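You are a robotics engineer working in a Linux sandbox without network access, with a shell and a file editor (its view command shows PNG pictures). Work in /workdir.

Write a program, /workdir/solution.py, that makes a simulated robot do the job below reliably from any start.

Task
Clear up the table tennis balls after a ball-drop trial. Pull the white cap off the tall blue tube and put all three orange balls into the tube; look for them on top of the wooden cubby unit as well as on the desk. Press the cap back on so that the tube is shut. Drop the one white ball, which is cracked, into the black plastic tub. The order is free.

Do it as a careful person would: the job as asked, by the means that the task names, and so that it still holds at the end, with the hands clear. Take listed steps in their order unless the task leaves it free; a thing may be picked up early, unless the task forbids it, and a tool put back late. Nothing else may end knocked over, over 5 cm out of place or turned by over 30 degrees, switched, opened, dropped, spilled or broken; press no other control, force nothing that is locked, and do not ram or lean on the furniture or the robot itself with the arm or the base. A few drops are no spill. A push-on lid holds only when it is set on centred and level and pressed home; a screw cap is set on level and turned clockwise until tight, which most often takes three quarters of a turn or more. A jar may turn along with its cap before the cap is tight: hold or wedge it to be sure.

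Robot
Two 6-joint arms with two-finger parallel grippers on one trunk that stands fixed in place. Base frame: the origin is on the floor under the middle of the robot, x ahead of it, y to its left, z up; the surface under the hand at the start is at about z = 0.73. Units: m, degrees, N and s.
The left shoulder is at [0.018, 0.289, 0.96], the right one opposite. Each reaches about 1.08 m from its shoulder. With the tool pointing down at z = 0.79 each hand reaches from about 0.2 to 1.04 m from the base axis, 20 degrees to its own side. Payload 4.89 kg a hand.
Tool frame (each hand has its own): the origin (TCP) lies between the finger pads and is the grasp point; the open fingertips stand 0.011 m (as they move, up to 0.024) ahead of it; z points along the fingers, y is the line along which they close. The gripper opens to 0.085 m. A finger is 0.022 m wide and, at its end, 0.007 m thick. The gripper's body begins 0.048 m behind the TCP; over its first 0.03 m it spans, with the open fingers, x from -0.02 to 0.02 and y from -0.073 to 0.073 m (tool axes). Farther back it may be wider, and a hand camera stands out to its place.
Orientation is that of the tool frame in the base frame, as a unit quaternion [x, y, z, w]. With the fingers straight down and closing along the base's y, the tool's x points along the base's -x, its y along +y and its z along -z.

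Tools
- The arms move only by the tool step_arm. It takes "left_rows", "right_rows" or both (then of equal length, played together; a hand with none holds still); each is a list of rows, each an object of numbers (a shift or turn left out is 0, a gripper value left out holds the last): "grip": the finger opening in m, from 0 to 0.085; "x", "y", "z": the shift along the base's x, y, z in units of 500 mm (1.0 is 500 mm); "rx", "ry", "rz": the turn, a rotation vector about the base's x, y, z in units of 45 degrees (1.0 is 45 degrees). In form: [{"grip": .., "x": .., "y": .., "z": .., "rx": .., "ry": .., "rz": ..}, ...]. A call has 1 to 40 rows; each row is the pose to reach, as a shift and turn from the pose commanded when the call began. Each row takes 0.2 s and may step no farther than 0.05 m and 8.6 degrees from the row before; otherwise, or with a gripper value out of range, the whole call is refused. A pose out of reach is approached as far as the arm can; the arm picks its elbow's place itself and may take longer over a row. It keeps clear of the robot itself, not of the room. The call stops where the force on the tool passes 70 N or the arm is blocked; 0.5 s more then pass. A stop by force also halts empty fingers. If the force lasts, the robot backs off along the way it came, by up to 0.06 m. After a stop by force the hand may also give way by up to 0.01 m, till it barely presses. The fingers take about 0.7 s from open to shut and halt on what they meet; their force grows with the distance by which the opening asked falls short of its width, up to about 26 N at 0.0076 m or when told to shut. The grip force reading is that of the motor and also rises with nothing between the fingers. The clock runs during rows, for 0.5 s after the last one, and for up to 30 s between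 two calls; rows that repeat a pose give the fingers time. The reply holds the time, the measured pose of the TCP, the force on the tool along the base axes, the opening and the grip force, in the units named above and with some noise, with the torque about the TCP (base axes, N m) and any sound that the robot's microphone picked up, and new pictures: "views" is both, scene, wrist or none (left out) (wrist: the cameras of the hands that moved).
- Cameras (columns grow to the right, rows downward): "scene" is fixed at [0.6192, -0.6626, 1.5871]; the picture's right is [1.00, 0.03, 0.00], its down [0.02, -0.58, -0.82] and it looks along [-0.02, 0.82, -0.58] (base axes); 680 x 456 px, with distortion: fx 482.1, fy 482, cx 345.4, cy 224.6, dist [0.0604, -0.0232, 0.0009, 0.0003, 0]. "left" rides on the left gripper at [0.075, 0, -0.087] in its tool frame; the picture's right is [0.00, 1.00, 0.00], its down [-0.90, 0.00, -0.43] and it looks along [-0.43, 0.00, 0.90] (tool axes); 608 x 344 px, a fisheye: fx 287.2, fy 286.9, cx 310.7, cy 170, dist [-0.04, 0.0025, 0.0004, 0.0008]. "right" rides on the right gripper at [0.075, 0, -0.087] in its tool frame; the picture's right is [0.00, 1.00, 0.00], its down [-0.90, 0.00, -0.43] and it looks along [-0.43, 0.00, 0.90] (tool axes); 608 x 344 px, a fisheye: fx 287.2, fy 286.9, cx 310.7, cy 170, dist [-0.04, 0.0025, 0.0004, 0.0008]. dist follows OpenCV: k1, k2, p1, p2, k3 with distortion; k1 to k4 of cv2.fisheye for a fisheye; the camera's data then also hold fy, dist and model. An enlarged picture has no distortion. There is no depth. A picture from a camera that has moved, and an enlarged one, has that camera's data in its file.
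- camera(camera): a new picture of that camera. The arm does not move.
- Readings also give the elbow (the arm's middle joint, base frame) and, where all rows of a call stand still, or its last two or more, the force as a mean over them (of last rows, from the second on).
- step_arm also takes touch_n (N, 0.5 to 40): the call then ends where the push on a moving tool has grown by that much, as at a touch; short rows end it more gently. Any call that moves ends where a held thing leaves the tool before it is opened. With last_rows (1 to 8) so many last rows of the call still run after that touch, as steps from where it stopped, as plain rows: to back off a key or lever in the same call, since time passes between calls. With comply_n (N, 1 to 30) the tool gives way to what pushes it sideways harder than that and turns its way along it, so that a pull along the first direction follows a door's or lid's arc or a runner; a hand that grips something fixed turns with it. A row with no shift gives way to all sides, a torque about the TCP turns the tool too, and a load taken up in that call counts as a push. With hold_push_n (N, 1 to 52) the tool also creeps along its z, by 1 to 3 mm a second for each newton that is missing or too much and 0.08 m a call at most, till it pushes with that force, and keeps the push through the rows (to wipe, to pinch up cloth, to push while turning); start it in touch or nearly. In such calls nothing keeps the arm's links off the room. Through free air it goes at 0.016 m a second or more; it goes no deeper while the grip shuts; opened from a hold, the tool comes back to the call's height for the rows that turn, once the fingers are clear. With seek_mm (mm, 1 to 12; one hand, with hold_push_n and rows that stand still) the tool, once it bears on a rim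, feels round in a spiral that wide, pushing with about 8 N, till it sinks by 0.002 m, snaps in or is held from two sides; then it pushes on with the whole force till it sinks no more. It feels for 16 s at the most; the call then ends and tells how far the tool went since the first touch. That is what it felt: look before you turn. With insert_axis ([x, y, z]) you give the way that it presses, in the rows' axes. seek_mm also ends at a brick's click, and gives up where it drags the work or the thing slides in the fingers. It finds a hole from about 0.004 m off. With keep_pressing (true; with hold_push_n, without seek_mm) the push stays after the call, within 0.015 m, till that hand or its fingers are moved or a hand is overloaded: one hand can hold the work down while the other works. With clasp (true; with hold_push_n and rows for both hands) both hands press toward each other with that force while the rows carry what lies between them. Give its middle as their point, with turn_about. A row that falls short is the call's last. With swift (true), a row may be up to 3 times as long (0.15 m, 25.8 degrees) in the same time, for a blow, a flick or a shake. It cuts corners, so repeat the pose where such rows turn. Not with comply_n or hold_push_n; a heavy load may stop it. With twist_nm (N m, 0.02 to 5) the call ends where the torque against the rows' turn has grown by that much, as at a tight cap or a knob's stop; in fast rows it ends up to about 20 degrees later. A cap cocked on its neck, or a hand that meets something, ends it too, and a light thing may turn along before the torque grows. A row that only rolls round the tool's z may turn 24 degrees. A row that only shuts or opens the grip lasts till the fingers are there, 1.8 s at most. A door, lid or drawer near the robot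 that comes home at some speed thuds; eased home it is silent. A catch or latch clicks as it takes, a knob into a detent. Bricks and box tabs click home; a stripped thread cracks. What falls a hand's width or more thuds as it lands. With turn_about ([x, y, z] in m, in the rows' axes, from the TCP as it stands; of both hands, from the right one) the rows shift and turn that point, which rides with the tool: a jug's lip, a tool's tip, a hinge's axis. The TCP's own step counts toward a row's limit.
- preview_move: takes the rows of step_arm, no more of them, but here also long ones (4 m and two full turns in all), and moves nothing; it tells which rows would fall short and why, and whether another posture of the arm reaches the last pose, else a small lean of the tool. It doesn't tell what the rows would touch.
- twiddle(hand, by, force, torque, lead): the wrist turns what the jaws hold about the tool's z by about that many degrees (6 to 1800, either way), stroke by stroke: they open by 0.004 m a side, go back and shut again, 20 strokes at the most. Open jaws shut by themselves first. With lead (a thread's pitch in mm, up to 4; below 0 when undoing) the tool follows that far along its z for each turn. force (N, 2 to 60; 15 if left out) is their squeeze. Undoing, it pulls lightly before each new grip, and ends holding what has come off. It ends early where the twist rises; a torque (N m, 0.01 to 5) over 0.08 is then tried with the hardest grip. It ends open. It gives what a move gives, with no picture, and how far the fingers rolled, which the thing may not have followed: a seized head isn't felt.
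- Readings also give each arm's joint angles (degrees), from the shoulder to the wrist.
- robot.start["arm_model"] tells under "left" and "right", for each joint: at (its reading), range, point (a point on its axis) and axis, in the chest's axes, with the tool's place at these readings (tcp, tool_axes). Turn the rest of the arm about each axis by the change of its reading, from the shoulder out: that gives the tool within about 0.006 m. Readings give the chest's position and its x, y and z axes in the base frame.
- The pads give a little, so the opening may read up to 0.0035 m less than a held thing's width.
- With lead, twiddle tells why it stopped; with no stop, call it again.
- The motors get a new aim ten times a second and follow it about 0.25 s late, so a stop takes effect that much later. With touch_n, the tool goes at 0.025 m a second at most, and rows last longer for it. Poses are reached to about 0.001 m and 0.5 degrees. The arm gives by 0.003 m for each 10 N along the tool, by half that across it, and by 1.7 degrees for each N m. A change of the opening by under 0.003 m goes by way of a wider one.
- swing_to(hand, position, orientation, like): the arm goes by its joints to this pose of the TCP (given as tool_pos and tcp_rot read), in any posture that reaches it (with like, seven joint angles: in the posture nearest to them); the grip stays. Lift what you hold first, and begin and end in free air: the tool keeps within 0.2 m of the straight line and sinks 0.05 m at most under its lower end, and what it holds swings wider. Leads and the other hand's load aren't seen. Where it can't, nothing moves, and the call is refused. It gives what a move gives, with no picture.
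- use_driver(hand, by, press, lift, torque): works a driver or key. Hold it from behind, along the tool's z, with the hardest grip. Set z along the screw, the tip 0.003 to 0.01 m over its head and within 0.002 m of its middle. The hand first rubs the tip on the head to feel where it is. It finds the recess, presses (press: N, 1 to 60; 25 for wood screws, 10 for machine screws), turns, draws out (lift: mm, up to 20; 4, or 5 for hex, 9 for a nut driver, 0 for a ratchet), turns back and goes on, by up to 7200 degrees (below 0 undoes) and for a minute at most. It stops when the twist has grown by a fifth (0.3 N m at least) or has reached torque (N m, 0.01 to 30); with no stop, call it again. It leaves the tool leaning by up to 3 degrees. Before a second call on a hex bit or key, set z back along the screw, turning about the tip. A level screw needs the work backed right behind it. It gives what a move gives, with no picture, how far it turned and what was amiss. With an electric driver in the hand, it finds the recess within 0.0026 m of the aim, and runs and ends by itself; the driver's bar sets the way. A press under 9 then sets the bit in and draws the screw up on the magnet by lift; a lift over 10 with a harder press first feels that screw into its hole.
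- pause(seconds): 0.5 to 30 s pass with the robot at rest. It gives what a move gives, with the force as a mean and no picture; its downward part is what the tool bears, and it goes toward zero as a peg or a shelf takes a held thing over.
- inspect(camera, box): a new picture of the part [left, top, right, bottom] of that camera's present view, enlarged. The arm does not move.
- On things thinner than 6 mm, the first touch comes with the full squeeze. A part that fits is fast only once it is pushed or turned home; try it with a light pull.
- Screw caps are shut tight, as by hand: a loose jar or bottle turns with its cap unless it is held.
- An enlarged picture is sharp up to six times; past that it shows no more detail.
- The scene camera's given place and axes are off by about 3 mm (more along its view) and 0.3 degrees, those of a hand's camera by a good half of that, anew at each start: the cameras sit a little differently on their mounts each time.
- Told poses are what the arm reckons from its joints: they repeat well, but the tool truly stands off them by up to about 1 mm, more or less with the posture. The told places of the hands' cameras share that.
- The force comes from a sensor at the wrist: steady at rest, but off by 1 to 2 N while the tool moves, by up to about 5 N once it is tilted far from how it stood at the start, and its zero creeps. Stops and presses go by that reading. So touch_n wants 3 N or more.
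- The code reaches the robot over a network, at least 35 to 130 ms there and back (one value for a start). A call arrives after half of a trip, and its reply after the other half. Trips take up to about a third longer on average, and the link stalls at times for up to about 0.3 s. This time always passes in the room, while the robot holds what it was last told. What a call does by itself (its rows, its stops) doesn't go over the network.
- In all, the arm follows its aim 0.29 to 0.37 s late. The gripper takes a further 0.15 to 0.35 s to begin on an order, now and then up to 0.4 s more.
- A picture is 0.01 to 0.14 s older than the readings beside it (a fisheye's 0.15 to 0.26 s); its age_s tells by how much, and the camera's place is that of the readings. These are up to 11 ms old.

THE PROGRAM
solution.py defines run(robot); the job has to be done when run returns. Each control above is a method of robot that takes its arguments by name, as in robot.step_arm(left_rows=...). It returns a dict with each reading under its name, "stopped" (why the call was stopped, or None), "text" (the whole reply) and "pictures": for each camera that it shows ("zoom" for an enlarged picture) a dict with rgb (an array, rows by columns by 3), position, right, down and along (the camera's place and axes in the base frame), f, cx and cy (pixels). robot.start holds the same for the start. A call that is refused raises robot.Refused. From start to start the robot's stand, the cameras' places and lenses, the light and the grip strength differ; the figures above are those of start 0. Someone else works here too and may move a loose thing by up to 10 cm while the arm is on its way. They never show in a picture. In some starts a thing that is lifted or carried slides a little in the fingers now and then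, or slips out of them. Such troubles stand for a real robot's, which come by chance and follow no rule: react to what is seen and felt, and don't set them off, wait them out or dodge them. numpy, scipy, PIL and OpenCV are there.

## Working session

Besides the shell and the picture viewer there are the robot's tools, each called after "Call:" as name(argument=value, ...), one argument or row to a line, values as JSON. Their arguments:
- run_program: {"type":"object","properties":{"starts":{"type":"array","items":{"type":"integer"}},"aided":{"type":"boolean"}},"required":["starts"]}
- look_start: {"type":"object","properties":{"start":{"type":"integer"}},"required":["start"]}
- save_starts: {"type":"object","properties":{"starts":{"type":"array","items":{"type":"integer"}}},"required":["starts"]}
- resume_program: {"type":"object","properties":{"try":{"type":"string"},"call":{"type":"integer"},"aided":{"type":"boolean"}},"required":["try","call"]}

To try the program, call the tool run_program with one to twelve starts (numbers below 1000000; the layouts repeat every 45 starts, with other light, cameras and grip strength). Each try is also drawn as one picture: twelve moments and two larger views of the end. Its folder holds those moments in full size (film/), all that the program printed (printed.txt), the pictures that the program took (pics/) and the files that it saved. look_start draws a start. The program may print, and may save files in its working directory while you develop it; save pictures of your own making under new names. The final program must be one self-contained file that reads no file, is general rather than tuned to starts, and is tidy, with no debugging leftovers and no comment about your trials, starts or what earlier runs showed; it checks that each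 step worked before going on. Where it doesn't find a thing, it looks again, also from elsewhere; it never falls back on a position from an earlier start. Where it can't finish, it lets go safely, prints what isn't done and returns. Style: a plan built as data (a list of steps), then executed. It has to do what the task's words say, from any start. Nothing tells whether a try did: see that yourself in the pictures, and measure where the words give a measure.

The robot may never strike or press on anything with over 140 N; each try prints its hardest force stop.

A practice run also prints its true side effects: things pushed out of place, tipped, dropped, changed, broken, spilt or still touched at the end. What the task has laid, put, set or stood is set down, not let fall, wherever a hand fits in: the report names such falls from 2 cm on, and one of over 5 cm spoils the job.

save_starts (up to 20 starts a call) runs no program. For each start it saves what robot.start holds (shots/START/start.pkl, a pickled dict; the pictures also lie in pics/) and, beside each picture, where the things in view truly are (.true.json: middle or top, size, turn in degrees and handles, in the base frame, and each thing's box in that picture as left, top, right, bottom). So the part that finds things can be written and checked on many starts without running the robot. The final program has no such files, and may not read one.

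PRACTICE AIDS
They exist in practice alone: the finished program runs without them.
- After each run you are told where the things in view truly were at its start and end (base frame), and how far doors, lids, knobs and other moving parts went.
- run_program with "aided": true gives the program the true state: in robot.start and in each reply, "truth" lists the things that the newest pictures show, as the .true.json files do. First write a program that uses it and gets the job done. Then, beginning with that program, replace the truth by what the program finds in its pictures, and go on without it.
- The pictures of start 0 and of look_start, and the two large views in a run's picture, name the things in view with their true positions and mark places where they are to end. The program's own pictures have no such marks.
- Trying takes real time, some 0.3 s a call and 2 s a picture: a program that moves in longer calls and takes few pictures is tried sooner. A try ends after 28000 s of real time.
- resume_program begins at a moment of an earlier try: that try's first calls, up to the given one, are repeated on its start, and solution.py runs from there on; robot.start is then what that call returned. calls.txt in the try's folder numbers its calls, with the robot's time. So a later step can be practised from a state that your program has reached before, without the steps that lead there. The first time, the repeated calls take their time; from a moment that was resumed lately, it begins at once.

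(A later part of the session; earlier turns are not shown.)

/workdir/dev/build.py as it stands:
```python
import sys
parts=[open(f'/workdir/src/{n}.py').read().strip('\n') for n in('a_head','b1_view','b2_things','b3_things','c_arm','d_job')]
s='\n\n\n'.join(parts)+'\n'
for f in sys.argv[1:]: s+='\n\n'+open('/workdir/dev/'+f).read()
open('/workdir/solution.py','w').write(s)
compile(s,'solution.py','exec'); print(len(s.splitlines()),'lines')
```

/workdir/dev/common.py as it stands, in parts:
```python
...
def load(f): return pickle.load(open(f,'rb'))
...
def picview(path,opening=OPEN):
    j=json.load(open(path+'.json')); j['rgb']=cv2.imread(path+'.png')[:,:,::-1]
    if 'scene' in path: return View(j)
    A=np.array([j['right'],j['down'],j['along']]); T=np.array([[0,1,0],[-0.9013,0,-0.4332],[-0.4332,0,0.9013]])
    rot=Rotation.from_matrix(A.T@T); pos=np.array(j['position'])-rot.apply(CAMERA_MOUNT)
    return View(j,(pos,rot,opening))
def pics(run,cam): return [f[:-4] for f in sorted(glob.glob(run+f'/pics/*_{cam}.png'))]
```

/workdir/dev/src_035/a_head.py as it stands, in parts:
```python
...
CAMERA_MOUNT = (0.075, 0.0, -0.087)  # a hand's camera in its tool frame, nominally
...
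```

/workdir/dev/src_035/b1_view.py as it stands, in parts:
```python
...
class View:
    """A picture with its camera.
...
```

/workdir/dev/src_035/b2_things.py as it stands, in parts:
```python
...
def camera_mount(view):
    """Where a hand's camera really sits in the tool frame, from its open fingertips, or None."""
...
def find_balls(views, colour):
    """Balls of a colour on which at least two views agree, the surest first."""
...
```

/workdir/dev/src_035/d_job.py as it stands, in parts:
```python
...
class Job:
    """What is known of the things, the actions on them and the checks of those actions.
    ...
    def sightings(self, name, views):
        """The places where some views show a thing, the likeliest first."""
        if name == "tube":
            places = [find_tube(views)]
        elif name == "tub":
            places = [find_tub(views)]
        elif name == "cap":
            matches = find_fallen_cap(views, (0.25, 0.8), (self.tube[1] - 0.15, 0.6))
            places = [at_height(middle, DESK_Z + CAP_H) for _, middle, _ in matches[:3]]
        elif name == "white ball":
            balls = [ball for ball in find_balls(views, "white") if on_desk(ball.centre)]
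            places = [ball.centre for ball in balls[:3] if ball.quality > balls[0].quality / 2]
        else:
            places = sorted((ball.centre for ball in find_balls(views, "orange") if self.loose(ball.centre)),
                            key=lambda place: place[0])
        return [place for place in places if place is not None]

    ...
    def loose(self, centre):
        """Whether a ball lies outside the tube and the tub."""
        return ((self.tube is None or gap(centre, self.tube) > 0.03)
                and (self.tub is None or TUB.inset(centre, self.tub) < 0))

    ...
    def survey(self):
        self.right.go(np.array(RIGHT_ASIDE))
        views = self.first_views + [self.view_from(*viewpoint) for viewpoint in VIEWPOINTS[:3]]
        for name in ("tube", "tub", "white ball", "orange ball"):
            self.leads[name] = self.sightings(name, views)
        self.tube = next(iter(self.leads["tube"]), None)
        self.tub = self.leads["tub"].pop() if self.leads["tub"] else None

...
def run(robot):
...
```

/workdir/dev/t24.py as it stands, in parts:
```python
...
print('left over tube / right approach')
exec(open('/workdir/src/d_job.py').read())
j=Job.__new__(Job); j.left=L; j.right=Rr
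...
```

View /workdir/dev/v035.png

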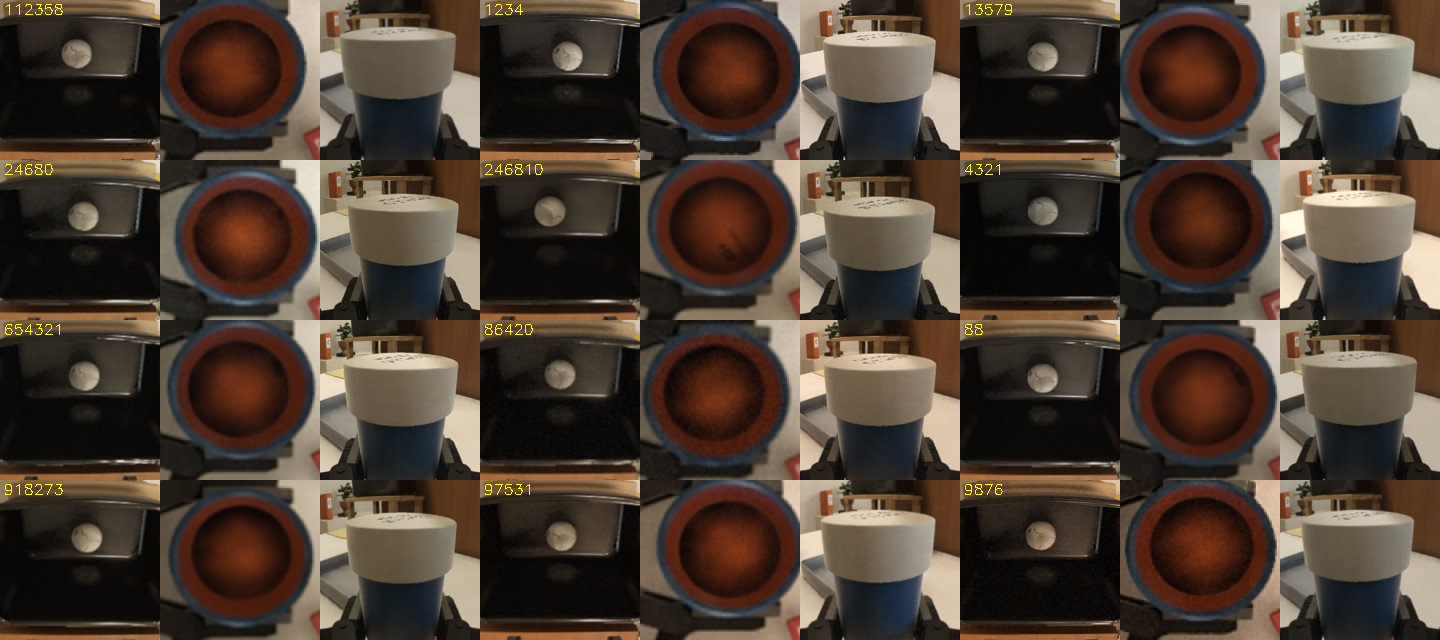

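```bash
cd /workdir; cat > dev/t55.py <<'EOF'
exec(open('/workdir/dev/common.py').read())
np.set_printoptions(precision=3)
from multiprocessing import Pool
def cal(paths):
    ms,out=[],[]
    for p in paths:
        v=picview(p); m=camera_mount(v); ms+=[] if m is None else [m]
        v.origin=v.hand[0]+v.hand[1].apply(np.median(ms or [CAMERA_MOUNT],axis=0)); out.append(v)
    return out
def one(run):
    L=cal(pics(run,'left')[:4]); views=[picview(pics(run,'scene')[0]),L[0],*cal(pics(run,'right')[:1]),*L[1:]]
    B=find_balls(views,'orange')
    return run.split('/')[-1]+' '+' '.join('%.2f'%b.quality for b in B[:3])+' | '+' '.join('%s %.2f'%(b.centre,b.quality) for b in B[3:])
with Pool(2) as p:
    for r in p.imap(one,sorted(glob.glob('/workdir/runs/03[125]_*')+glob.glob('/workdir/runs/026_*'))): print(r,flush=True)
EOF
python3 dev/t55.py
```

```text
026_start101055 4.94 4.94 2.41 | 
026_start146 4.93 4.92 2.36 | 
026_start211156 4.93 4.92 2.36 | 
026_start247 4.94 4.93 2.51 | 
026_start3348 4.92 4.85 2.61 | 
026_start4449 4.88 4.86 2.49 | 
026_start45 4.93 4.92 2.37 | 
026_start55550 4.91 4.86 2.32 | 
026_start6651 4.91 4.79 2.35 | 
026_start77752 4.95 4.94 2.30 | 
026_start8853 4.94 4.93 2.49 | 
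026_start99954 4.93 4.93 2.11 | 
031_start12345 4.93 4.93 2.21 | 
031_start156789 4.92 4.89 2.38 | 
031_start23456 4.94 4.94 2.65 | 
031_start267890 4.94 4.93 2.46 | 
031_start34567 4.92 4.92 2.56 | 
031_start378901 4.95 4.95 1.70 | 
031_start45678 4.90 4.89 1.62 | 
031_start489012 4.93 4.93 2.53 | 
031_start500 4.93 4.92 2.28 | 
031_start612 4.94 4.94 2.21 | 
031_start7013 4.93 4.92 2.59 | 
031_start8114 4.93 4.92 2.49 | 
032_start141421 4.93 4.92 2.60 | 
032_start173205 4.93 4.93 2.21 | 
032_start2718 4.93 4.92 1.76 | 
032_start31415 4.94 4.94 2.50 | 
032_start57721 4.94 4.94 2.31 | 
032_start602214 4.94 4.93 2.23 | 
032_start66260 4.93 4.92 2.35 | 
032_start707106 4.92 4.86 2.47 | 
032_start77 4.92 4.91 2.51 | 
032_start866025 4.92 4.86 2.31 | 
032_start930 4.93 4.93 2.55 | 
032_start980665 4.94 4.94 2.56 | 
035_start112358 4.93 4.90 2.54 | 
035_start1234 4.93 4.93 2.51 | 
035_start13579 4.94 4.93 1.72 | 
035_start24680 4.93 4.91 2.28 | 
035_start246810 4.93 4.92 2.25 | 
035_start4321 4.93 4.93 2.49 | 
035_start654321 4.93 4.92 2.30 | 
035_start86420 4.93 4.92 2.63 | 
035_start88 4.94 4.93 2.43 | 
035_start918273 4.91 4.83 2.51 | 
035_start97531 4.93 4.93 2.21 | 
035_start9876 4.91 4.90 2.36 | 
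```

```bash
cd /workdir; cat > dev/e9.py <<'EOF'
def run(robot):
    job=Job(robot); fb=find_balls
    def spy(views,colour):
        B=fb(views,colour); print(colour,[(b.centre.round(3).tolist(),round(b.quality,2)) for b in B]); return B
    globals()['find_balls']=spy
    job.survey(); print(job.leads['orange ball'],job.tub)
EOF
python3 dev/build.py e9.py
```

```text
1533 lines
```

Call:
run_program(
  starts=[97531],
)

```text
start 97531: the program ran to its end; ended at 11 s after 10 calls; force stops 0; side effects: none; picture: runs/036_start97531/film.png
truly, at the start (base frame, m): ball tube middle [0.5, -0.07, 0.797], turned -180.0 degrees; table tennis ball middle [0.942, 0.18, 1.046], turned 44.0 degrees; table tennis ball middle [0.57, 0.135, 0.754], turned -15.0 degrees; table tennis ball middle [0.585, 0.07, 0.754], turned 179.0 degrees; cracked ball middle [0.646, 0.053, 0.751], turned -83.0 degrees; plastic tub middle [0.817, 0.262, 0.956], turned -180.0 degrees; ball tube cap middle [0.5, -0.07, 0.868], turned -180.0 degrees
truly, at the end (base frame, m): ball tube middle [0.5, -0.07, 0.797], turned -180.0 degrees; table tennis ball middle [0.942, 0.18, 1.046], turned 44.0 degrees; table tennis ball middle [0.57, 0.135, 0.754], turned -15.0 degrees; table tennis ball middle [0.585, 0.07, 0.754], turned 179.0 degrees; cracked ball middle [0.646, 0.053, 0.751], turned -83.0 degrees; plastic tub middle [0.817, 0.262, 0.956], turned -180.0 degrees
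white [([0.647, 0.052, 0.753], 4.06), ([0.721, -0.345, 0.755], 0.63)]
orange [([0.57, 0.136, 0.754], 4.93), ([0.585, 0.071, 0.754], 4.93), ([0.942, 0.18, 1.046], 2.18)]
[array([0.56977593, 0.13573875, 0.75377415]), array([0.58467693, 0.07059936, 0.75393904]), array([0.94155301, 0.18003497, 1.04566725])] [ 0.81874466  0.26537295  1.02273239 -0.00135414]
```

```bash
cd /workdir; cat > dev/t56.py <<'EOF'
exec(open('/workdir/dev/common.py').read())
np.set_printoptions(precision=3)
from multiprocessing import Pool
run='/workdir/runs/035_start97531'
def one(seed):
    rng=np.random.default_rng(seed); L=pics(run,'left'); views=[picview(pics(run,'scene')[0])]
    for p in [L[0],pics(run,'right')[0],*L[1:4]]:
        v=picview(p); j=json.load(open(p+'.json')); j['rgb']=v.rgb
        pos,rot,o=v.hand; m=camera_mount(v)
        views.append(View(j,(pos,rot*Rotation.from_rotvec(rng.normal(0,0.003,3)),0.0853),(CAMERA_MOUNT if m is None else m)+rng.normal(0,0.0005,3)))
    B=find_balls(views,'orange')
    return ' '.join('%s %.2f'%(b.centre,b.quality) for b in B[2:])
with Pool(2) as p:
    for r in p.imap(one,range(16)): print(r,flush=True)
EOF
python3 dev/t56.py; python3 - <<'EOF'
import cv2,numpy as np
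for n in('000_left','005_left','008_left','012_left'):
    a=cv2.imread('/workdir/runs/035_start97531/pics/%s.png'%n); b=cv2.imread('/workdir/runs/036_start97531/pics/%s.png'%n)
    print(n,None if b is None else np.abs(a.astype(int)-b).mean())
EOF
```

```text
[0.942 0.179 1.045] 2.21
[0.942 0.179 1.045] 2.21
[0.941 0.179 1.046] 2.21
[0.942 0.18  1.045] 2.21
[0.942 0.18  1.045] 2.21
[0.942 0.179 1.045] 2.21 [ 0.669 -0.496  1.093] 0.93
[0.942 0.179 1.045] 2.21
[0.942 0.178 1.044] 2.21
[0.942 0.179 1.044] 2.21
[0.942 0.179 1.045] 2.21
[0.942 0.179 1.044] 2.21
[0.942 0.179 1.045] 2.21
[0.942 0.179 1.045] 2.21
[0.941 0.18  1.045] 2.21
[0.942 0.179 1.045] 2.21
[0.942 0.179 1.046] 2.21
000_left 0.0
005_left 3.944483756629947
008_left 6.511761780905752
012_left 3.237513068645451
```

```bash
cd /workdir; python3 - <<'EOF'
p='src/d_job.py'; s=open(p).read()
a='''            places = sorted((ball.centre for ball in find_balls(views, "orange") if self.loose(ball.centre)),
                            key=lambda place: place[0])
'''
b='''            centres = [ball.centre for ball in find_balls(views, "orange") if self.loose(ball.centre)]
            places = sorted(centres[:3], key=lambda place: place[0])
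'''
assert s.count(a)==1; open(p,'w').write(s.replace(a,b))
EOF
python3 dev/build.py; cp solution.py dev/solution_037.py; rm -rf dev/src_037; cp -r src dev/src_037; sed -n '/^class Job/,/def roll_toward/p' solution.py
```

```text
1525 lines
class Job:
    """What is known of the things, the actions on them and the checks of those actions.

    An action starts from whatever state it finds, so that it can be tried again.
    """

    def __init__(self, robot):
        readings, pictures = dict(robot.start), robot.start["pictures"]
        self.left, self.right = Arm(robot, "left", readings), Arm(robot, "right", readings)
        self.first_views = [View(pictures["scene"]), self.left.view(pictures["left"]),
                            self.right.view(pictures["right"])]
        self.leads = {name: [] for name in ("tube", "tub", *GRASPS)}    # likely places of each thing
        self.tube = None        # its foot
        self.tub = None         # its rim: x, y, z and turn
        self.heading = None     # from which the right hand holds the tube
        self.way_out = []       # poses that take the right hand away from the tube
        self.held = None        # what the left hand holds
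        self.on_side = False    # whether that is the cap, taken as it stood on its side
        self.if_lost = []       # where to look first if that slips out
        self.seat = None        # the left TCP and the cap's lower edge, with the cap on
        self.snapped = False

    # Looking for things

    def sightings(self, name, views):
        """The places where some views show a thing, the likeliest first."""
        if name == "tube":
            places = [find_tube(views)]
        elif name == "tub":
            places = [find_tub(views)]
        elif name == "cap":
            matches = find_fallen_cap(views, (0.25, 0.8), (self.tube[1] - 0.15, 0.6))
            places = [at_height(middle, DESK_Z + CAP_H) for _, middle, _ in matches[:3]]
        elif name == "white ball":
            balls = [ball for ball in find_balls(views, "white") if on_desk(ball.centre)]
            places = [ball.centre for ball in balls[:3] if ball.quality > balls[0].quality / 2]
        else:
            centres = [ball.centre for ball in find_balls(views, "orange") if self.loose(ball.centre)]
            places = sorted(centres[:3], key=lambda place: place[0])
        return [place for place in places if place is not None]

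    def spots(self, name, view, place, span):
        """Where one view shows a ball or the cap near a place, the likeliest first."""
        if name == "cap":
            return find_caps(view, place, span)
        if name == "white ball":    # its faint outline tells its distance less well than the desk does
            z = DESK_Z + BALL_R + 0.002
            centres = [view.along_sight(ball.centre, z)
                       for ball in balls_near(view, "white", at_height(place, z), span, 0.28)]
        else:
            centres = [ball.centre for ball in balls_near(view, "orange", place, span, 0.7)]
        return list(filter(self.loose, centres))

    def loose(self, centre):
        """Whether a ball lies outside the tube and the tub."""
        return ((self.tube is None or gap(centre, self.tube) > 0.03)
                and (self.tub is None or TUB.inset(centre, self.tub) < 0))

    def view_from(self, pos, heading, tilt):
        self.travel(np.array(pos), attitude(heading, tilt), None if self.held else OPEN)
        return self.left.look()

    def survey(self):
        self.right.go(np.array(RIGHT_ASIDE))
        views = self.first_views + [self.view_from(*viewpoint) for viewpoint in VIEWPOINTS[:3]]
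        for name in ("tube", "tub", "white ball", "orange ball"):
            self.leads[name] = self.sightings(name, views)
        self.tube = next(iter(self.leads["tube"]), None)
        self.tub = self.leads["tub"].pop() if self.leads["tub"] else None

    def tube_and_tub_are_found(self):
        return self.tube is not None and self.tub is not None

    def search(self, name):
        """The next likely place of a thing; where none is left, look round for it afresh."""
        if not self.leads[name]:
            views = [self.view_from(*viewpoint) for viewpoint in VIEWPOINTS]
            if self.held:       # leave out the ball between the fingers
                for view in views:
                    pos, rot, _ = view.hand
                    view.hide(ball_outline(pos + rot.apply(BALL_GRASP.short * UP), view.origin)[:, 0])
            scene = View(self.left.call("camera", camera="scene")["pictures"]["scene"])
            self.leads[name] = self.sightings(name, views + [scene])
        if not self.leads[name]:
            raise Trouble(f"no {name} is to be seen")
        return self.leads[name].pop(0)

    # Taking, carrying and setting down

    def travel(self, pos, rot, opening=None):
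        """Take the left hand to a pose, over the top of whatever stands between."""
        left = self.left
        z = HIGH if max(left.pos[2], pos[2]) > LOW + 0.07 else LOW
        via = []
        if left.pos[2] < LOW - 0.005:
            via.append((at_height(left.pos, LOW), None))
        if left.pos[2] < z - 0.005:
            via.append((left.drawn_in(at_height(left.pos, z), left.rot), None))
        if opening not in (None, left.asked):
            left.follow(via)
            left.grip(opening)
            via = []
        if pos[2] < z:
            via.append((left.drawn_in(at_height(pos, z), rot), rot))
        left.go(pos, rot, via)
        self.check_grip()

    def check_grip(self):
        if self.held and not self.left.gripping:
            raise Trouble(f"the {self.held} slipped out of the fingers")

    def take_stock(self):
        """After trouble: let things come to rest, and note it if the hand has lost what it held."""
        self.left.call("pause", seconds=2.0)
        if self.held and not self.left.gripping:
            self.leads[self.held] = self.if_lost + self.leads[self.held]
            self.held, self.on_side = None, False

    def let_go(self):
        self.left.grip(GRASPS[self.held].opening)
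        self.held, self.on_side, self.if_lost = None, False, []

    def tall_things(self):
        """What the left hand has to keep clear of, as posts (top, radius)."""
        posts = []
        if self.tube is not None:
            posts.append((self.tube + (CAP_SEAT + CAP_H) * UP, CAP_R))
        if self.right.gripping:
            posts += [(self.right.pos - back * level(self.heading) + rise * UP, radius)
                      for back, rise, radius in ((0.01, 0.02, 0.05), (0.08, 0.1, 0.07), (0.2, 0.1, 0.08))]
        if self.tub is not None:
            posts += [(self.tub[:3] + side * level(np.degrees(self.tub[3]) + 90), 0.075)
                      for side in (-0.04, 0.04)]
        return posts

    def surroundings(self, view, place):
        """The small things beside a place, as posts, and the tray's rim if it is in view."""
        if not on_desk(place):
            return [], None
        posts = [(ball.centre + BALL_R * UP, BALL_R) for ball in balls_in(view, "orange")
                 if ball.quality > 0.65 and on_desk(ball.centre)]
        posts += [(face, CAP_R) for face in self.leads["cap"][:1]]
        tray, on_edge = find_rim(view, TRAY, at_height(place, DESK_Z + TRAY.height), 0.126, 0.007)
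        return [post for post in posts if gap(post[0], place) > 0.03], tray if on_edge > 0.5 else None

    def stance(self, place, short, opening, posts=(), tray=None, along=None):
        """The attitude with the most room for the left hand, `short` of a place.

        With `along`, the fingers close across that heading.
        """
        bearing = self.left.bearing(place)
        if along is not None:
            options = [attitude(along), attitude(along + 180)]
        elif on_desk(place):
            options = [attitude(bearing + turn) for turn in sorted(range(-90, 91, 5), key=abs)]
        else:
            options = [attitude(bearing + turn, tilt, camera_over=True)
                       for tilt in (35, 45, 55) for turn in (25, 35, 15, -10, -20, 45)]
        points, posts = hand_points(opening) - short * UP, [*self.tall_things(), *posts]
        rooms = [(min(room_for(place + rot.apply(points), posts, tray), 0.01), rot)
                 for rot in options if self.left.reaches(place - rot.apply(0.01 * UP), rot)]
        room, rot = max(rooms, key=lambda option: option[0], default=(-1, None))
        if room < -0.005:
            raise Trouble("there is no room for the hand")
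        return rot

    def pick(self, name):
        """Find a ball or the cap, measure it from afar and from close by, and lift it."""
        left, grasp, lead, empty = self.left, GRASPS[name], self.search(name), []
        for _ in range(4):
            rot = self.stance(lead, 0.22, grasp.opening)
            self.travel(lead - rot.apply(0.22 * UP), rot, grasp.opening)
            view = left.look()
            place = next((place for place in self.spots(name, view, lead, 0.13)
                          if all(gap(place, other) > 0.015 for other in empty)), None)
            if place is None:
                break
            posts, tray = self.surroundings(view, place)
            rot = self.stance(place, grasp.short, grasp.opening, posts, tray)
            close = self.spots(name, self.look_closely(name, place, rot), place, 0.02)
            if not close:
                empty.append(place)
            elif self.take(name, close[0], rot, tray):
                return
        if name != "cap" or not self.pick_cap_on_side(view, lead):
            raise Trouble(f"no {name} could be taken where one was expected")

    def pick_cap_on_side(self, view, lead):
        """Lift the cap if a view shows it on its side near a place. Returns whether that worked."""
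        span = np.array([-0.15, 0.15])
        matches = [match for match in find_fallen_cap([view], lead[0] + span, lead[1] + span)
                   if match[0] > 0.35 and match[2] is not None]
        for _, middle, heading in sorted(matches, key=lambda match: 2 * gap(match[1], lead) - match[0])[:3]:
            posts, tray = self.surroundings(view, middle)
            rot = self.stance(middle, CAP_GRASP.short, OPEN, posts, tray, along=heading)
            self.travel(middle + 0.18 * UP, rot, OPEN)
            close = self.look_closely("cap", middle, rot)
            _, middle, axis = match_fallen_cap([close], middle, heading + np.arange(-24, 25, 4))
            if match_fallen_cap([close, view], middle, axis + np.array([-4, 0, 4]))[0] > 0.42:
                rot = Rotation.from_euler("z", axis - heading, degrees=True) * rot
                return self.take("cap", middle, rot, tray, on_side=True)
        return False

    def look_closely(self, name, place, rot):
        """Bring the open fingers up to a thing, feeling for whatever is in the way, and look."""
        self.left.go(place - rot.apply(0.18 * UP), rot)
        if self.left.feel(place - rot.apply(0.06 * UP), rot, stride=0.02) > 0.01:
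            raise Trouble(f"something is in the way of the {name}")
        return self.left.look()

    def take(self, name, place, rot, tray, on_side=False):
        """Close the fingers on a thing just ahead of them and lift it. Returns whether that worked."""
        left, grasp = self.left, GRASPS[name]
        left.go(place - rot.apply(0.04 * UP), rot)
        if left.feel(place - rot.apply(grasp.short * UP), rot) > 0.005:
            if grasp is BALL_GRASP and tray is not None and TRAY.inset(place, tray) > 0:
                self.roll_toward(place, tray[:3])
            return False
        left.grip(grasp.squeeze)
        if abs(left.opening - grasp.width) > 0.0045:
            left.grip(grasp.opening)
            return False
        self.held, self.on_side, self.if_lost = name, on_side, [place]
        left.go(left.pos + 0.05 * UP, stride=0.02)
        self.check_grip()
        return True

    def roll_toward(self, ball, goal):
```

Call:
run_program(
  starts=[59,365,1729,5040,10007,40320,65537,131071,362880,524287,823543,999983],
)

```text
start 59: the program ran to its end; ended at 246 s after 163 calls; force stops 0; side effects: none; picture: runs/037_start59/film.png
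truly, at the start (base frame, m): ball tube middle [0.5, -0.12, 0.797], turned 180.0 degrees; table tennis ball middle [0.942, 0.13, 1.046], turned 44.0 degrees; table tennis ball middle [0.57, 0.085, 0.754], turned -15.0 degrees; table tennis ball middle [0.585, 0.02, 0.754], turned 179.0 degrees; cracked ball middle [0.646, 0.003, 0.751], turned -83.0 degrees; plastic tub middle [0.817, 0.212, 0.956], turned 180.0 degrees; ball tube cap middle [0.5, -0.12, 0.868], turned 180.0 degrees
truly, at the end (base frame, m): ball tube middle [0.5, -0.12, 0.797], turned -180.0 degrees; cracked ball middle [0.823, 0.212, 0.908], turned -28.0 degrees; plastic tub middle [0.817, 0.212, 0.956], turned 180.0 degrees; ball tube cap middle [0.5, -0.12, 0.868], turned -179.0 degrees; usb stick middle [0.586, -0.125, 0.734], turned -110.0 degrees; gamepad plug middle [0.673, -0.361, 0.742], turned 13.0 degrees; ball tray middle [0.61, 0.07, 0.746], turned -180.0 degrees; wooden riser middle [0.817, 0.212, 0.809], turned 180.0 degrees
truly, parts that move: glue gun trigger slides from 0 (shut) to 7 (open) mm: -0 at the start, -0 to -0 on the way, -0 at the end; space bar slides from 0 (shut) to 1 (open) mm: -0 at the start, -0 to -0 on the way, -0 at the end
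The job is done.

start 365: the program ran to its end; ended at 245 s after 163 calls; force stops 0; side effects: none; picture: runs/037_start365/film.png
truly, at the start (base frame, m): ball tube middle [0.5, -0.12, 0.797], turned -180.0 degrees; table tennis ball middle [0.942, 0.13, 1.046], turned 44.0 degrees; table tennis ball middle [0.57, 0.085, 0.754], turned -15.0 degrees; table tennis ball middle [0.585, 0.02, 0.754], turned 179.0 degrees; cracked ball middle [0.646, 0.003, 0.751], turned -83.0 degrees; plastic tub middle [0.817, 0.212, 0.956], turned -180.0 degrees; ball tube cap middle [0.5, -0.12, 0.868], turned -180.0 degrees
truly, at the end (base frame, m): ball tube middle [0.5, -0.12, 0.797], turned -180.0 degrees; cracked ball middle [0.824, 0.208, 0.909], turned -36.0 degrees; plastic tub middle [0.817, 0.212, 0.956], turned 180.0 degrees; ball tube cap middle [0.5, -0.12, 0.868], turned -180.0 degrees; usb stick middle [0.586, -0.125, 0.734], turned -110.0 degrees; gamepad plug middle [0.673, -0.361, 0.742], turned 13.0 degrees; ball tray middle [0.61, 0.07, 0.746], turned -180.0 degrees; wooden riser middle [0.817, 0.212, 0.809], turned 180.0 degrees
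truly, parts that move: space bar slides from 0 (shut) to 1 (open) mm: -0 at the start, -0 to -0 on the way, -0 at the end
The job is done.

start 1729: the program ran to its end; ended at 259 s after 163 calls; force stops 0; side effects: none; picture: runs/037_start1729/film.png
truly, at the start (base frame, m): ball tube middle [0.5, -0.07, 0.797], turned -180.0 degrees; table tennis ball middle [0.942, 0.18, 1.046], turned 44.0 degrees; table tennis ball middle [0.57, 0.135, 0.754], turned -15.0 degrees; table tennis ball middle [0.585, 0.07, 0.754], turned 179.0 degrees; cracked ball middle [0.646, 0.053, 0.751], turned -83.0 degrees; plastic tub middle [0.817, 0.262, 0.956], turned -180.0 degrees; ball tube cap middle [0.5, -0.07, 0.868], turned -180.0 degrees
truly, at the end (base frame, m): ball tube middle [0.5, -0.07, 0.797], turned 180.0 degrees; cracked ball middle [0.828, 0.265, 0.908], turned -30.0 degrees; plastic tub middle [0.817, 0.262, 0.956], turned 180.0 degrees; ball tube cap middle [0.5, -0.07, 0.868], turned -180.0 degrees; usb stick middle [0.586, -0.075, 0.734], turned -110.0 degrees; gamepad plug middle [0.673, -0.311, 0.742], turned 13.0 degrees; ball tray middle [0.61, 0.12, 0.746], turned 180.0 degrees; wooden riser middle [0.817, 0.262, 0.809], turned 180.0 degrees
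truly, parts that move: glue gun power button slides from 0 (shut) to 2 (open) mm: -0 at the start, -0 to -0 on the way, -0 at the end; space bar slides from 0 (shut) to 1 (open) mm: -0 at the start, -0 to -0 on the way, -0 at the end
The job is done.

start 5040: the program ran to its end; ended at 271 s after 178 calls; force stops 0; side effects: none; picture: runs/037_start5040/film.png
truly, at the start (base frame, m): ball tube middle [0.55, -0.12, 0.797], turned 180.0 degrees; table tennis ball middle [0.992, 0.13, 1.046], turned 44.0 degrees; table tennis ball middle [0.62, 0.085, 0.754], turned -15.0 degrees; table tennis ball middle [0.635, 0.02, 0.754], turned 179.0 degrees; cracked ball middle [0.696, 0.003, 0.751], turned -83.0 degrees; plastic tub middle [0.867, 0.212, 0.956], turned 180.0 degrees; ball tube cap middle [0.55, -0.12, 0.868], turned 180.0 degrees
truly, at the end (base frame, m): ball tube middle [0.55, -0.121, 0.797], turned -180.0 degrees; cracked ball middle [0.874, 0.216, 0.908], turned -24.0 degrees; plastic tub middle [0.867, 0.212, 0.956], turned 180.0 degrees; ball tube cap middle [0.55, -0.121, 0.868], turned -123.0 degrees; usb stick middle [0.636, -0.125, 0.734], turned -110.0 degrees; gamepad plug middle [0.723, -0.361, 0.742], turned 13.0 degrees; ball tray middle [0.66, 0.07, 0.746], turned 180.0 degrees
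truly, parts that move: glue gun trigger slides from 0 (shut) to 7 (open) mm: -0 at the start, -0 to -0 on the way, -0 at the end; space bar slides from 0 (shut) to 1 (open) mm: -0 at the start, -0 to -0 on the way, -0 at the end
Trying to stand the cap on the desk: the left hand stopped in row 7 (left hand): the held thing left the tool; the commanded pose is now the measured one
Trying to press the cap back on: the left hand stopped in row 3 (left hand): the held thing left the tool; the commanded pose is now the measured one
The job is done.

start 10007: the program ran to its end; ended at 253 s after 163 calls; force stops 0; side effects: none; picture: runs/037_start10007/film.png
truly, at the start (base frame, m): ball tube middle [0.5, -0.12, 0.797], turned 180.0 degrees; table tennis ball middle [0.942, 0.13, 1.046], turned 44.0 degrees; table tennis ball middle [0.57, 0.085, 0.754], turned -15.0 degrees; table tennis ball middle [0.585, 0.02, 0.754], turned 179.0 degrees; cracked ball middle [0.646, 0.003, 0.751], turned -83.0 degrees; plastic tub middle [0.817, 0.212, 0.956], turned 180.0 degrees; ball tube cap middle [0.5, -0.12, 0.868], turned 180.0 degrees
truly, at the end (base frame, m): ball tube middle [0.5, -0.121, 0.797], turned 180.0 degrees; cracked ball middle [0.832, 0.218, 0.908], turned -34.0 degrees; plastic tub middle [0.817, 0.212, 0.956], turned 180.0 degrees; ball tube cap middle [0.5, -0.121, 0.868], turned -180.0 degrees; usb stick middle [0.586, -0.125, 0.734], turned -110.0 degrees; gamepad plug middle [0.673, -0.361, 0.742], turned 13.0 degrees; ball tray middle [0.61, 0.07, 0.746], turned 180.0 degrees; wooden riser middle [0.817, 0.212, 0.809], turned 180.0 degrees
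truly, parts that move: space bar slides from 0 (shut) to 1 (open) mm: -0 at the start, -0 to -0 on the way, -0 at the end
The job is done.

start 40320: the program ran to its end; ended at 248 s after 166 calls; force stops 0; side effects: none; picture: runs/037_start40320/film.png
truly, at the start (base frame, m): ball tube middle [0.55, -0.12, 0.797], turned 180.0 degrees; table tennis ball middle [0.992, 0.13, 1.046], turned 44.0 degrees; table tennis ball middle [0.62, 0.085, 0.754], turned -15.0 degrees; table tennis ball middle [0.635, 0.02, 0.754], turned 179.0 degrees; cracked ball middle [0.696, 0.003, 0.751], turned -83.0 degrees; plastic tub middle [0.867, 0.212, 0.956], turned 180.0 degrees
truly, at the end (base frame, m): ball tube middle [0.55, -0.12, 0.797], turned 180.0 degrees; cracked ball middle [0.871, 0.213, 0.908], turned -30.0 degrees; plastic tub middle [0.867, 0.212, 0.956], turned 180.0 degrees; ball tube cap middle [0.55, -0.12, 0.868], turned 180.0 degrees; usb stick middle [0.636, -0.125, 0.734], turned -110.0 degrees; gamepad plug middle [0.723, -0.361, 0.742], turned 13.0 degrees; ball tray middle [0.66, 0.07, 0.746], turned 180.0 degrees
truly, parts that move: glue gun trigger slides from 0 (shut) to 7 (open) mm: -0 at the start, -0 to -0 on the way, -0 at the end; glue gun power button slides from 0 (shut) to 2 (open) mm: -0 at the start, -0 to -0 on the way, -0 at the end; space bar slides from 0 (shut) to 1 (open) mm: -0 at the start, -0 to -0 on the way, -0 at the end
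The job is done.

start 65537: the program ran to its end; ended at 250 s after 163 calls; force stops 0; side effects: none; picture: runs/037_start65537/film.png
truly, at the start (base frame, m): ball tube middle [0.5, -0.12, 0.797], turned -180.0 degrees; table tennis ball middle [0.942, 0.13, 1.046], turned 44.0 degrees; table tennis ball middle [0.57, 0.085, 0.754], turned -15.0 degrees; table tennis ball middle [0.585, 0.02, 0.754], turned 179.0 degrees; cracked ball middle [0.646, 0.003, 0.751], turned -83.0 degrees; plastic tub middle [0.817, 0.212, 0.956], turned -180.0 degrees
truly, at the end (base frame, m): ball tube middle [0.5, -0.12, 0.797], turned -180.0 degrees; cracked ball middle [0.802, 0.228, 0.909], turned -5.0 degrees; plastic tub middle [0.817, 0.212, 0.956], turned 180.0 degrees; ball tube cap middle [0.5, -0.12, 0.868], turned -180.0 degrees; usb stick middle [0.586, -0.125, 0.734], turned -110.0 degrees; gamepad plug middle [0.673, -0.361, 0.742], turned 13.0 degrees; ball tray middle [0.61, 0.07, 0.746], turned -180.0 degrees; wooden riser middle [0.817, 0.212, 0.809], turned 180.0 degrees
truly, parts that move: glue gun trigger slides from 0 (shut) to 7 (open) mm: -0 at the start, -0 to -0 on the way, -0 at the end; space bar slides from 0 (shut) to 1 (open) mm: -0 at the start, -0 to -0 on the way, -0 at the end
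The job is done.

start 131071: the program ran to its end; ended at 245 s after 163 calls; force stops 0; side effects: none; picture: runs/037_start131071/film.png
truly, at the start (base frame, m): ball tube middle [0.5, -0.12, 0.797], turned -180.0 degrees; table tennis ball middle [0.942, 0.13, 1.046], turned 44.0 degrees; table tennis ball middle [0.57, 0.085, 0.754], turned -15.0 degrees; table tennis ball middle [0.585, 0.02, 0.754], turned 179.0 degrees; cracked ball middle [0.646, 0.003, 0.751], turned -83.0 degrees; plastic tub middle [0.817, 0.212, 0.956], turned -180.0 degrees; ball tube cap middle [0.5, -0.12, 0.868], turned -180.0 degrees
truly, at the end (base frame, m): ball tube middle [0.5, -0.12, 0.797], turned -180.0 degrees; plastic tub middle [0.817, 0.212, 0.956], turned -180.0 degrees; ball tube cap middle [0.5, -0.12, 0.868], turned -177.0 degrees; usb stick middle [0.586, -0.125, 0.734], turned -110.0 degrees; gamepad plug middle [0.673, -0.361, 0.742], turned 13.0 degrees; ball tray middle [0.61, 0.07, 0.746], turned 180.0 degrees; wooden riser middle [0.817, 0.212, 0.809], turned -180.0 degrees
truly, parts that move: space bar slides from 0 (shut) to 1 (open) mm: -0 at the start, -0 to -0 on the way, -0 at the end
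The job is done.

start 362880: the program ran to its end; ended at 251 s after 166 calls; force stops 0; side effects: none; picture: runs/037_start362880/film.png
truly, at the start (base frame, m): ball tube middle [0.55, -0.12, 0.797], turned -180.0 degrees; table tennis ball middle [0.992, 0.13, 1.046], turned 44.0 degrees; table tennis ball middle [0.62, 0.085, 0.754], turned -15.0 degrees; table tennis ball middle [0.635, 0.02, 0.754], turned 179.0 degrees; cracked ball middle [0.696, 0.003, 0.751], turned -83.0 degrees; plastic tub middle [0.867, 0.212, 0.956], turned -180.0 degrees
truly, at the end (base frame, m): ball tube middle [0.55, -0.12, 0.797], turned -179.0 degrees; plastic tub middle [0.867, 0.212, 0.956], turned -180.0 degrees; ball tube cap middle [0.55, -0.12, 0.868], turned -176.0 degrees; usb stick middle [0.636, -0.125, 0.734], turned -110.0 degrees; gamepad plug middle [0.723, -0.361, 0.742], turned 13.0 degrees; ball tray middle [0.66, 0.07, 0.746], turned -180.0 degrees
truly, parts that move: glue gun trigger slides from 0 (shut) to 7 (open) mm: -0 at the start, -0 to -0 on the way, -0 at the end; space bar slides from 0 (shut) to 1 (open) mm: -0 at the start, -0 to -0 on the way, -0 at the end
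The job is done.

start 524287: the program ran to its end; ended at 242 s after 163 calls; force stops 0; side effects: none; picture: runs/037_start524287/film.png
truly, at the start (base frame, m): ball tube middle [0.5, -0.12, 0.797], turned -180.0 degrees; table tennis ball middle [0.942, 0.13, 1.046], turned 44.0 degrees; table tennis ball middle [0.57, 0.085, 0.754], turned -15.0 degrees; table tennis ball middle [0.585, 0.02, 0.754], turned 179.0 degrees; cracked ball middle [0.646, 0.003, 0.751], turned -83.0 degrees; plastic tub middle [0.817, 0.212, 0.956], turned -180.0 degrees
truly, at the end (base frame, m): ball tube middle [0.5, -0.12, 0.797], turned -180.0 degrees; cracked ball middle [0.825, 0.216, 0.908], turned -29.0 degrees; plastic tub middle [0.817, 0.212, 0.956], turned 180.0 degrees; ball tube cap middle [0.5, -0.12, 0.868], turned -180.0 degrees; usb stick middle [0.586, -0.125, 0.734], turned -110.0 degrees; gamepad plug middle [0.673, -0.361, 0.742], turned 13.0 degrees; ball tray middle [0.61, 0.07, 0.746], turned -180.0 degrees; wooden riser middle [0.817, 0.212, 0.809], turned 180.0 degrees
truly, parts that move: space bar slides from 0 (shut) to 1 (open) mm: -0 at the start, -0 to -0 on the way, -0 at the end
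The job is done.

start 823543: the program ran to its end; ended at 252 s after 163 calls; force stops 0; side effects: none; picture: runs/037_start823543/film.png
truly, at the start (base frame, m): ball tube middle [0.5, -0.12, 0.797], turned -180.0 degrees; table tennis ball middle [0.942, 0.13, 1.046], turned 44.0 degrees; table tennis ball middle [0.57, 0.085, 0.754], turned -15.0 degrees; table tennis ball middle [0.585, 0.02, 0.754], turned 179.0 degrees; cracked ball middle [0.646, 0.003, 0.751], turned -83.0 degrees; plastic tub middle [0.817, 0.212, 0.956], turned -180.0 degrees; ball tube cap middle [0.5, -0.12, 0.868], turned -180.0 degrees
truly, at the end (base frame, m): ball tube middle [0.501, -0.12, 0.797], turned -180.0 degrees; plastic tub middle [0.817, 0.212, 0.956], turned -180.0 degrees; ball tube cap middle [0.501, -0.12, 0.868], turned -176.0 degrees; usb stick middle [0.586, -0.125, 0.734], turned -110.0 degrees; gamepad plug middle [0.673, -0.361, 0.742], turned 13.0 degrees; ball tray middle [0.61, 0.07, 0.746], turned -180.0 degrees; wooden riser middle [0.817, 0.212, 0.809], turned -180.0 degrees
truly, parts that move: space bar slides from 0 (shut) to 1 (open) mm: -0 at the start, -0 to -0 on the way, -0 at the end
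The job is done.

start 999983: the program ran to its end; ended at 237 s after 163 calls; force stops 0; side effects: none; picture: runs/037_start999983/film.png
truly, at the start (base frame, m): ball tube middle [0.5, -0.12, 0.797], turned 180.0 degrees; table tennis ball middle [0.942, 0.13, 1.046], turned 44.0 degrees; table tennis ball middle [0.57, 0.085, 0.754], turned -15.0 degrees; table tennis ball middle [0.585, 0.02, 0.754], turned 179.0 degrees; cracked ball middle [0.646, 0.003, 0.751], turned -83.0 degrees; plastic tub middle [0.817, 0.212, 0.956], turned 180.0 degrees; ball tube cap middle [0.5, -0.12, 0.868], turned 180.0 degrees
truly, at the end (base frame, m): ball tube middle [0.5, -0.12, 0.797], turned -180.0 degrees; cracked ball middle [0.826, 0.212, 0.908], turned -27.0 degrees; plastic tub middle [0.817, 0.212, 0.956], turned 180.0 degrees; ball tube cap middle [0.5, -0.12, 0.868], turned -180.0 degrees; usb stick middle [0.586, -0.125, 0.734], turned -110.0 degrees; gamepad plug middle [0.673, -0.361, 0.742], turned 13.0 degrees; ball tray middle [0.61, 0.07, 0.746], turned 180.0 degrees; wooden riser middle [0.817, 0.212, 0.809], turned 180.0 degrees
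truly, parts that move: space bar slides from 0 (shut) to 1 (open) mm: -0 at the start, -0 to -0 on the way, -0 at the end
The job is done.
```

```bash
cd /workdir; python3 dev/verify.py 'runs/037_*' dev/v037.png; ls runs/037_start5040 runs/037_start5040/pics | grep -v json | tr '\n' ' '; sed -n 56,70p runs/037_start5040/calls.txt; grep -n "left the tool" -r runs/*/printed.txt runs/*/log.txt | cut -c1-260
```

```text
runs/037_start5040: calls.txt film film.png pics printed.txt solution.py  runs/037_start5040/pics: 000_left.png 000_right.png 000_scene.png 005_left.png 008_left.png 012_left.png 017_left.png 023_left.png 032_left.png 035_left.png 041_left.png 046_left.png 050_right.png 053_right.png 057_right.png 062_left.png 064_right.png 070_right.png 072_right.png 076_left.png 081_right.png 087_left.png 092_left.png 100_left.png 107_left.png 110_left.png 115_left.png 124_left.png 130_left.png 134_left.png 139_left.png 147_left.png 153_left.png 155_right.png 160_left.png 165_left.png 174_right.png 179_left.png 184_left.png 192_right.png 195_right.png 203_right.png 209_right.png 56 90.0 s pause
57 90.1 s camera
58 91.2 s pause
59 91.2 s camera
60 93.6 s step_arm
61 94.7 s pause
62 94.7 s camera
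63 96.9 s step_arm
64 99.4 s pause
65 100.5 s pause
66 100.6 s camera
67 102.2 s step_arm
68 103.5 s step_arm
69 105.4 s step_arm
70 106.5 s pause
runs/012_start22/printed.txt:6:Trying to set down what the hand still holds: the left hand stopped in row 6 (left hand): the held thing left the tool; the commanded pose is now the measured one
runs/023_start8/printed.txt:2:Trying to press the cap back on: the left hand stopped in row 10 (left hand): the held thing left the tool; the commanded pose is now the measured one
runs/026_start55550/printed.txt:1:Trying to stand the cap on the desk: the left hand stopped in row 7 (left hand): the held thing left the tool; the commanded pose is now the measured one
runs/028_start7/printed.txt:11:<run_path>.Trouble: the left hand stopped in row 14 (left hand): the held thing left the tool; the commanded pose is now the measured one
runs/037_start5040/printed.txt:1:Trying to stand the cap on the desk: the left hand stopped in row 7 (left hand): the held thing left the tool; the commanded pose is now the measured one
runs/037_start5040/printed.txt:2:Trying to press the cap back on: the left hand stopped in row 3 (left hand): the held thing left the tool; the commanded pose is now the measured one
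runs/012_start22/log.txt:93:   #91 bareplace-viewfrom step l t144 p[0.3997, 0.1103, 0.783] F[0.0, 0.4, 0.5] o0.0471 g0 q6 6 STOP stopped in row 6 (left hand): the held thing left the tool; the commanded pose is now the measured one heard: thud
runs/012_start22/log.txt:94:!! Trying to set down what the hand still holds: the left hand stopped in row 6 (left hand): the held thing left the tool; the commanded pose is now the measured one
runs/023_start8/log.txt:189:   #176 presscapon-pick step l t274 p[0.4336, -0.0133, 0.9299] F[0.1, -0.1, -0.1] o0.0403 g0 q6 12 STOP stopped in row 10 (left hand): the held thing left the tool; the commanded pose is now the measured one heard: thud
runs/023_start8/log.txt:190:!! Trying to press the cap back on: the left hand stopped in row 10 (left hand): the held thing left the tool; the commanded pose is now the measured one
runs/028_start7/log.txt:136:   #214 lay step l t370 p[0.4296, 0.1102, 0.9341] F[3.2, -0.8, -0.1] o0.0400 g0 q6 54 STOP stopped in row 14 (left hand): the held thing left the tool; the commanded pose is now the measured one heard: thud
```

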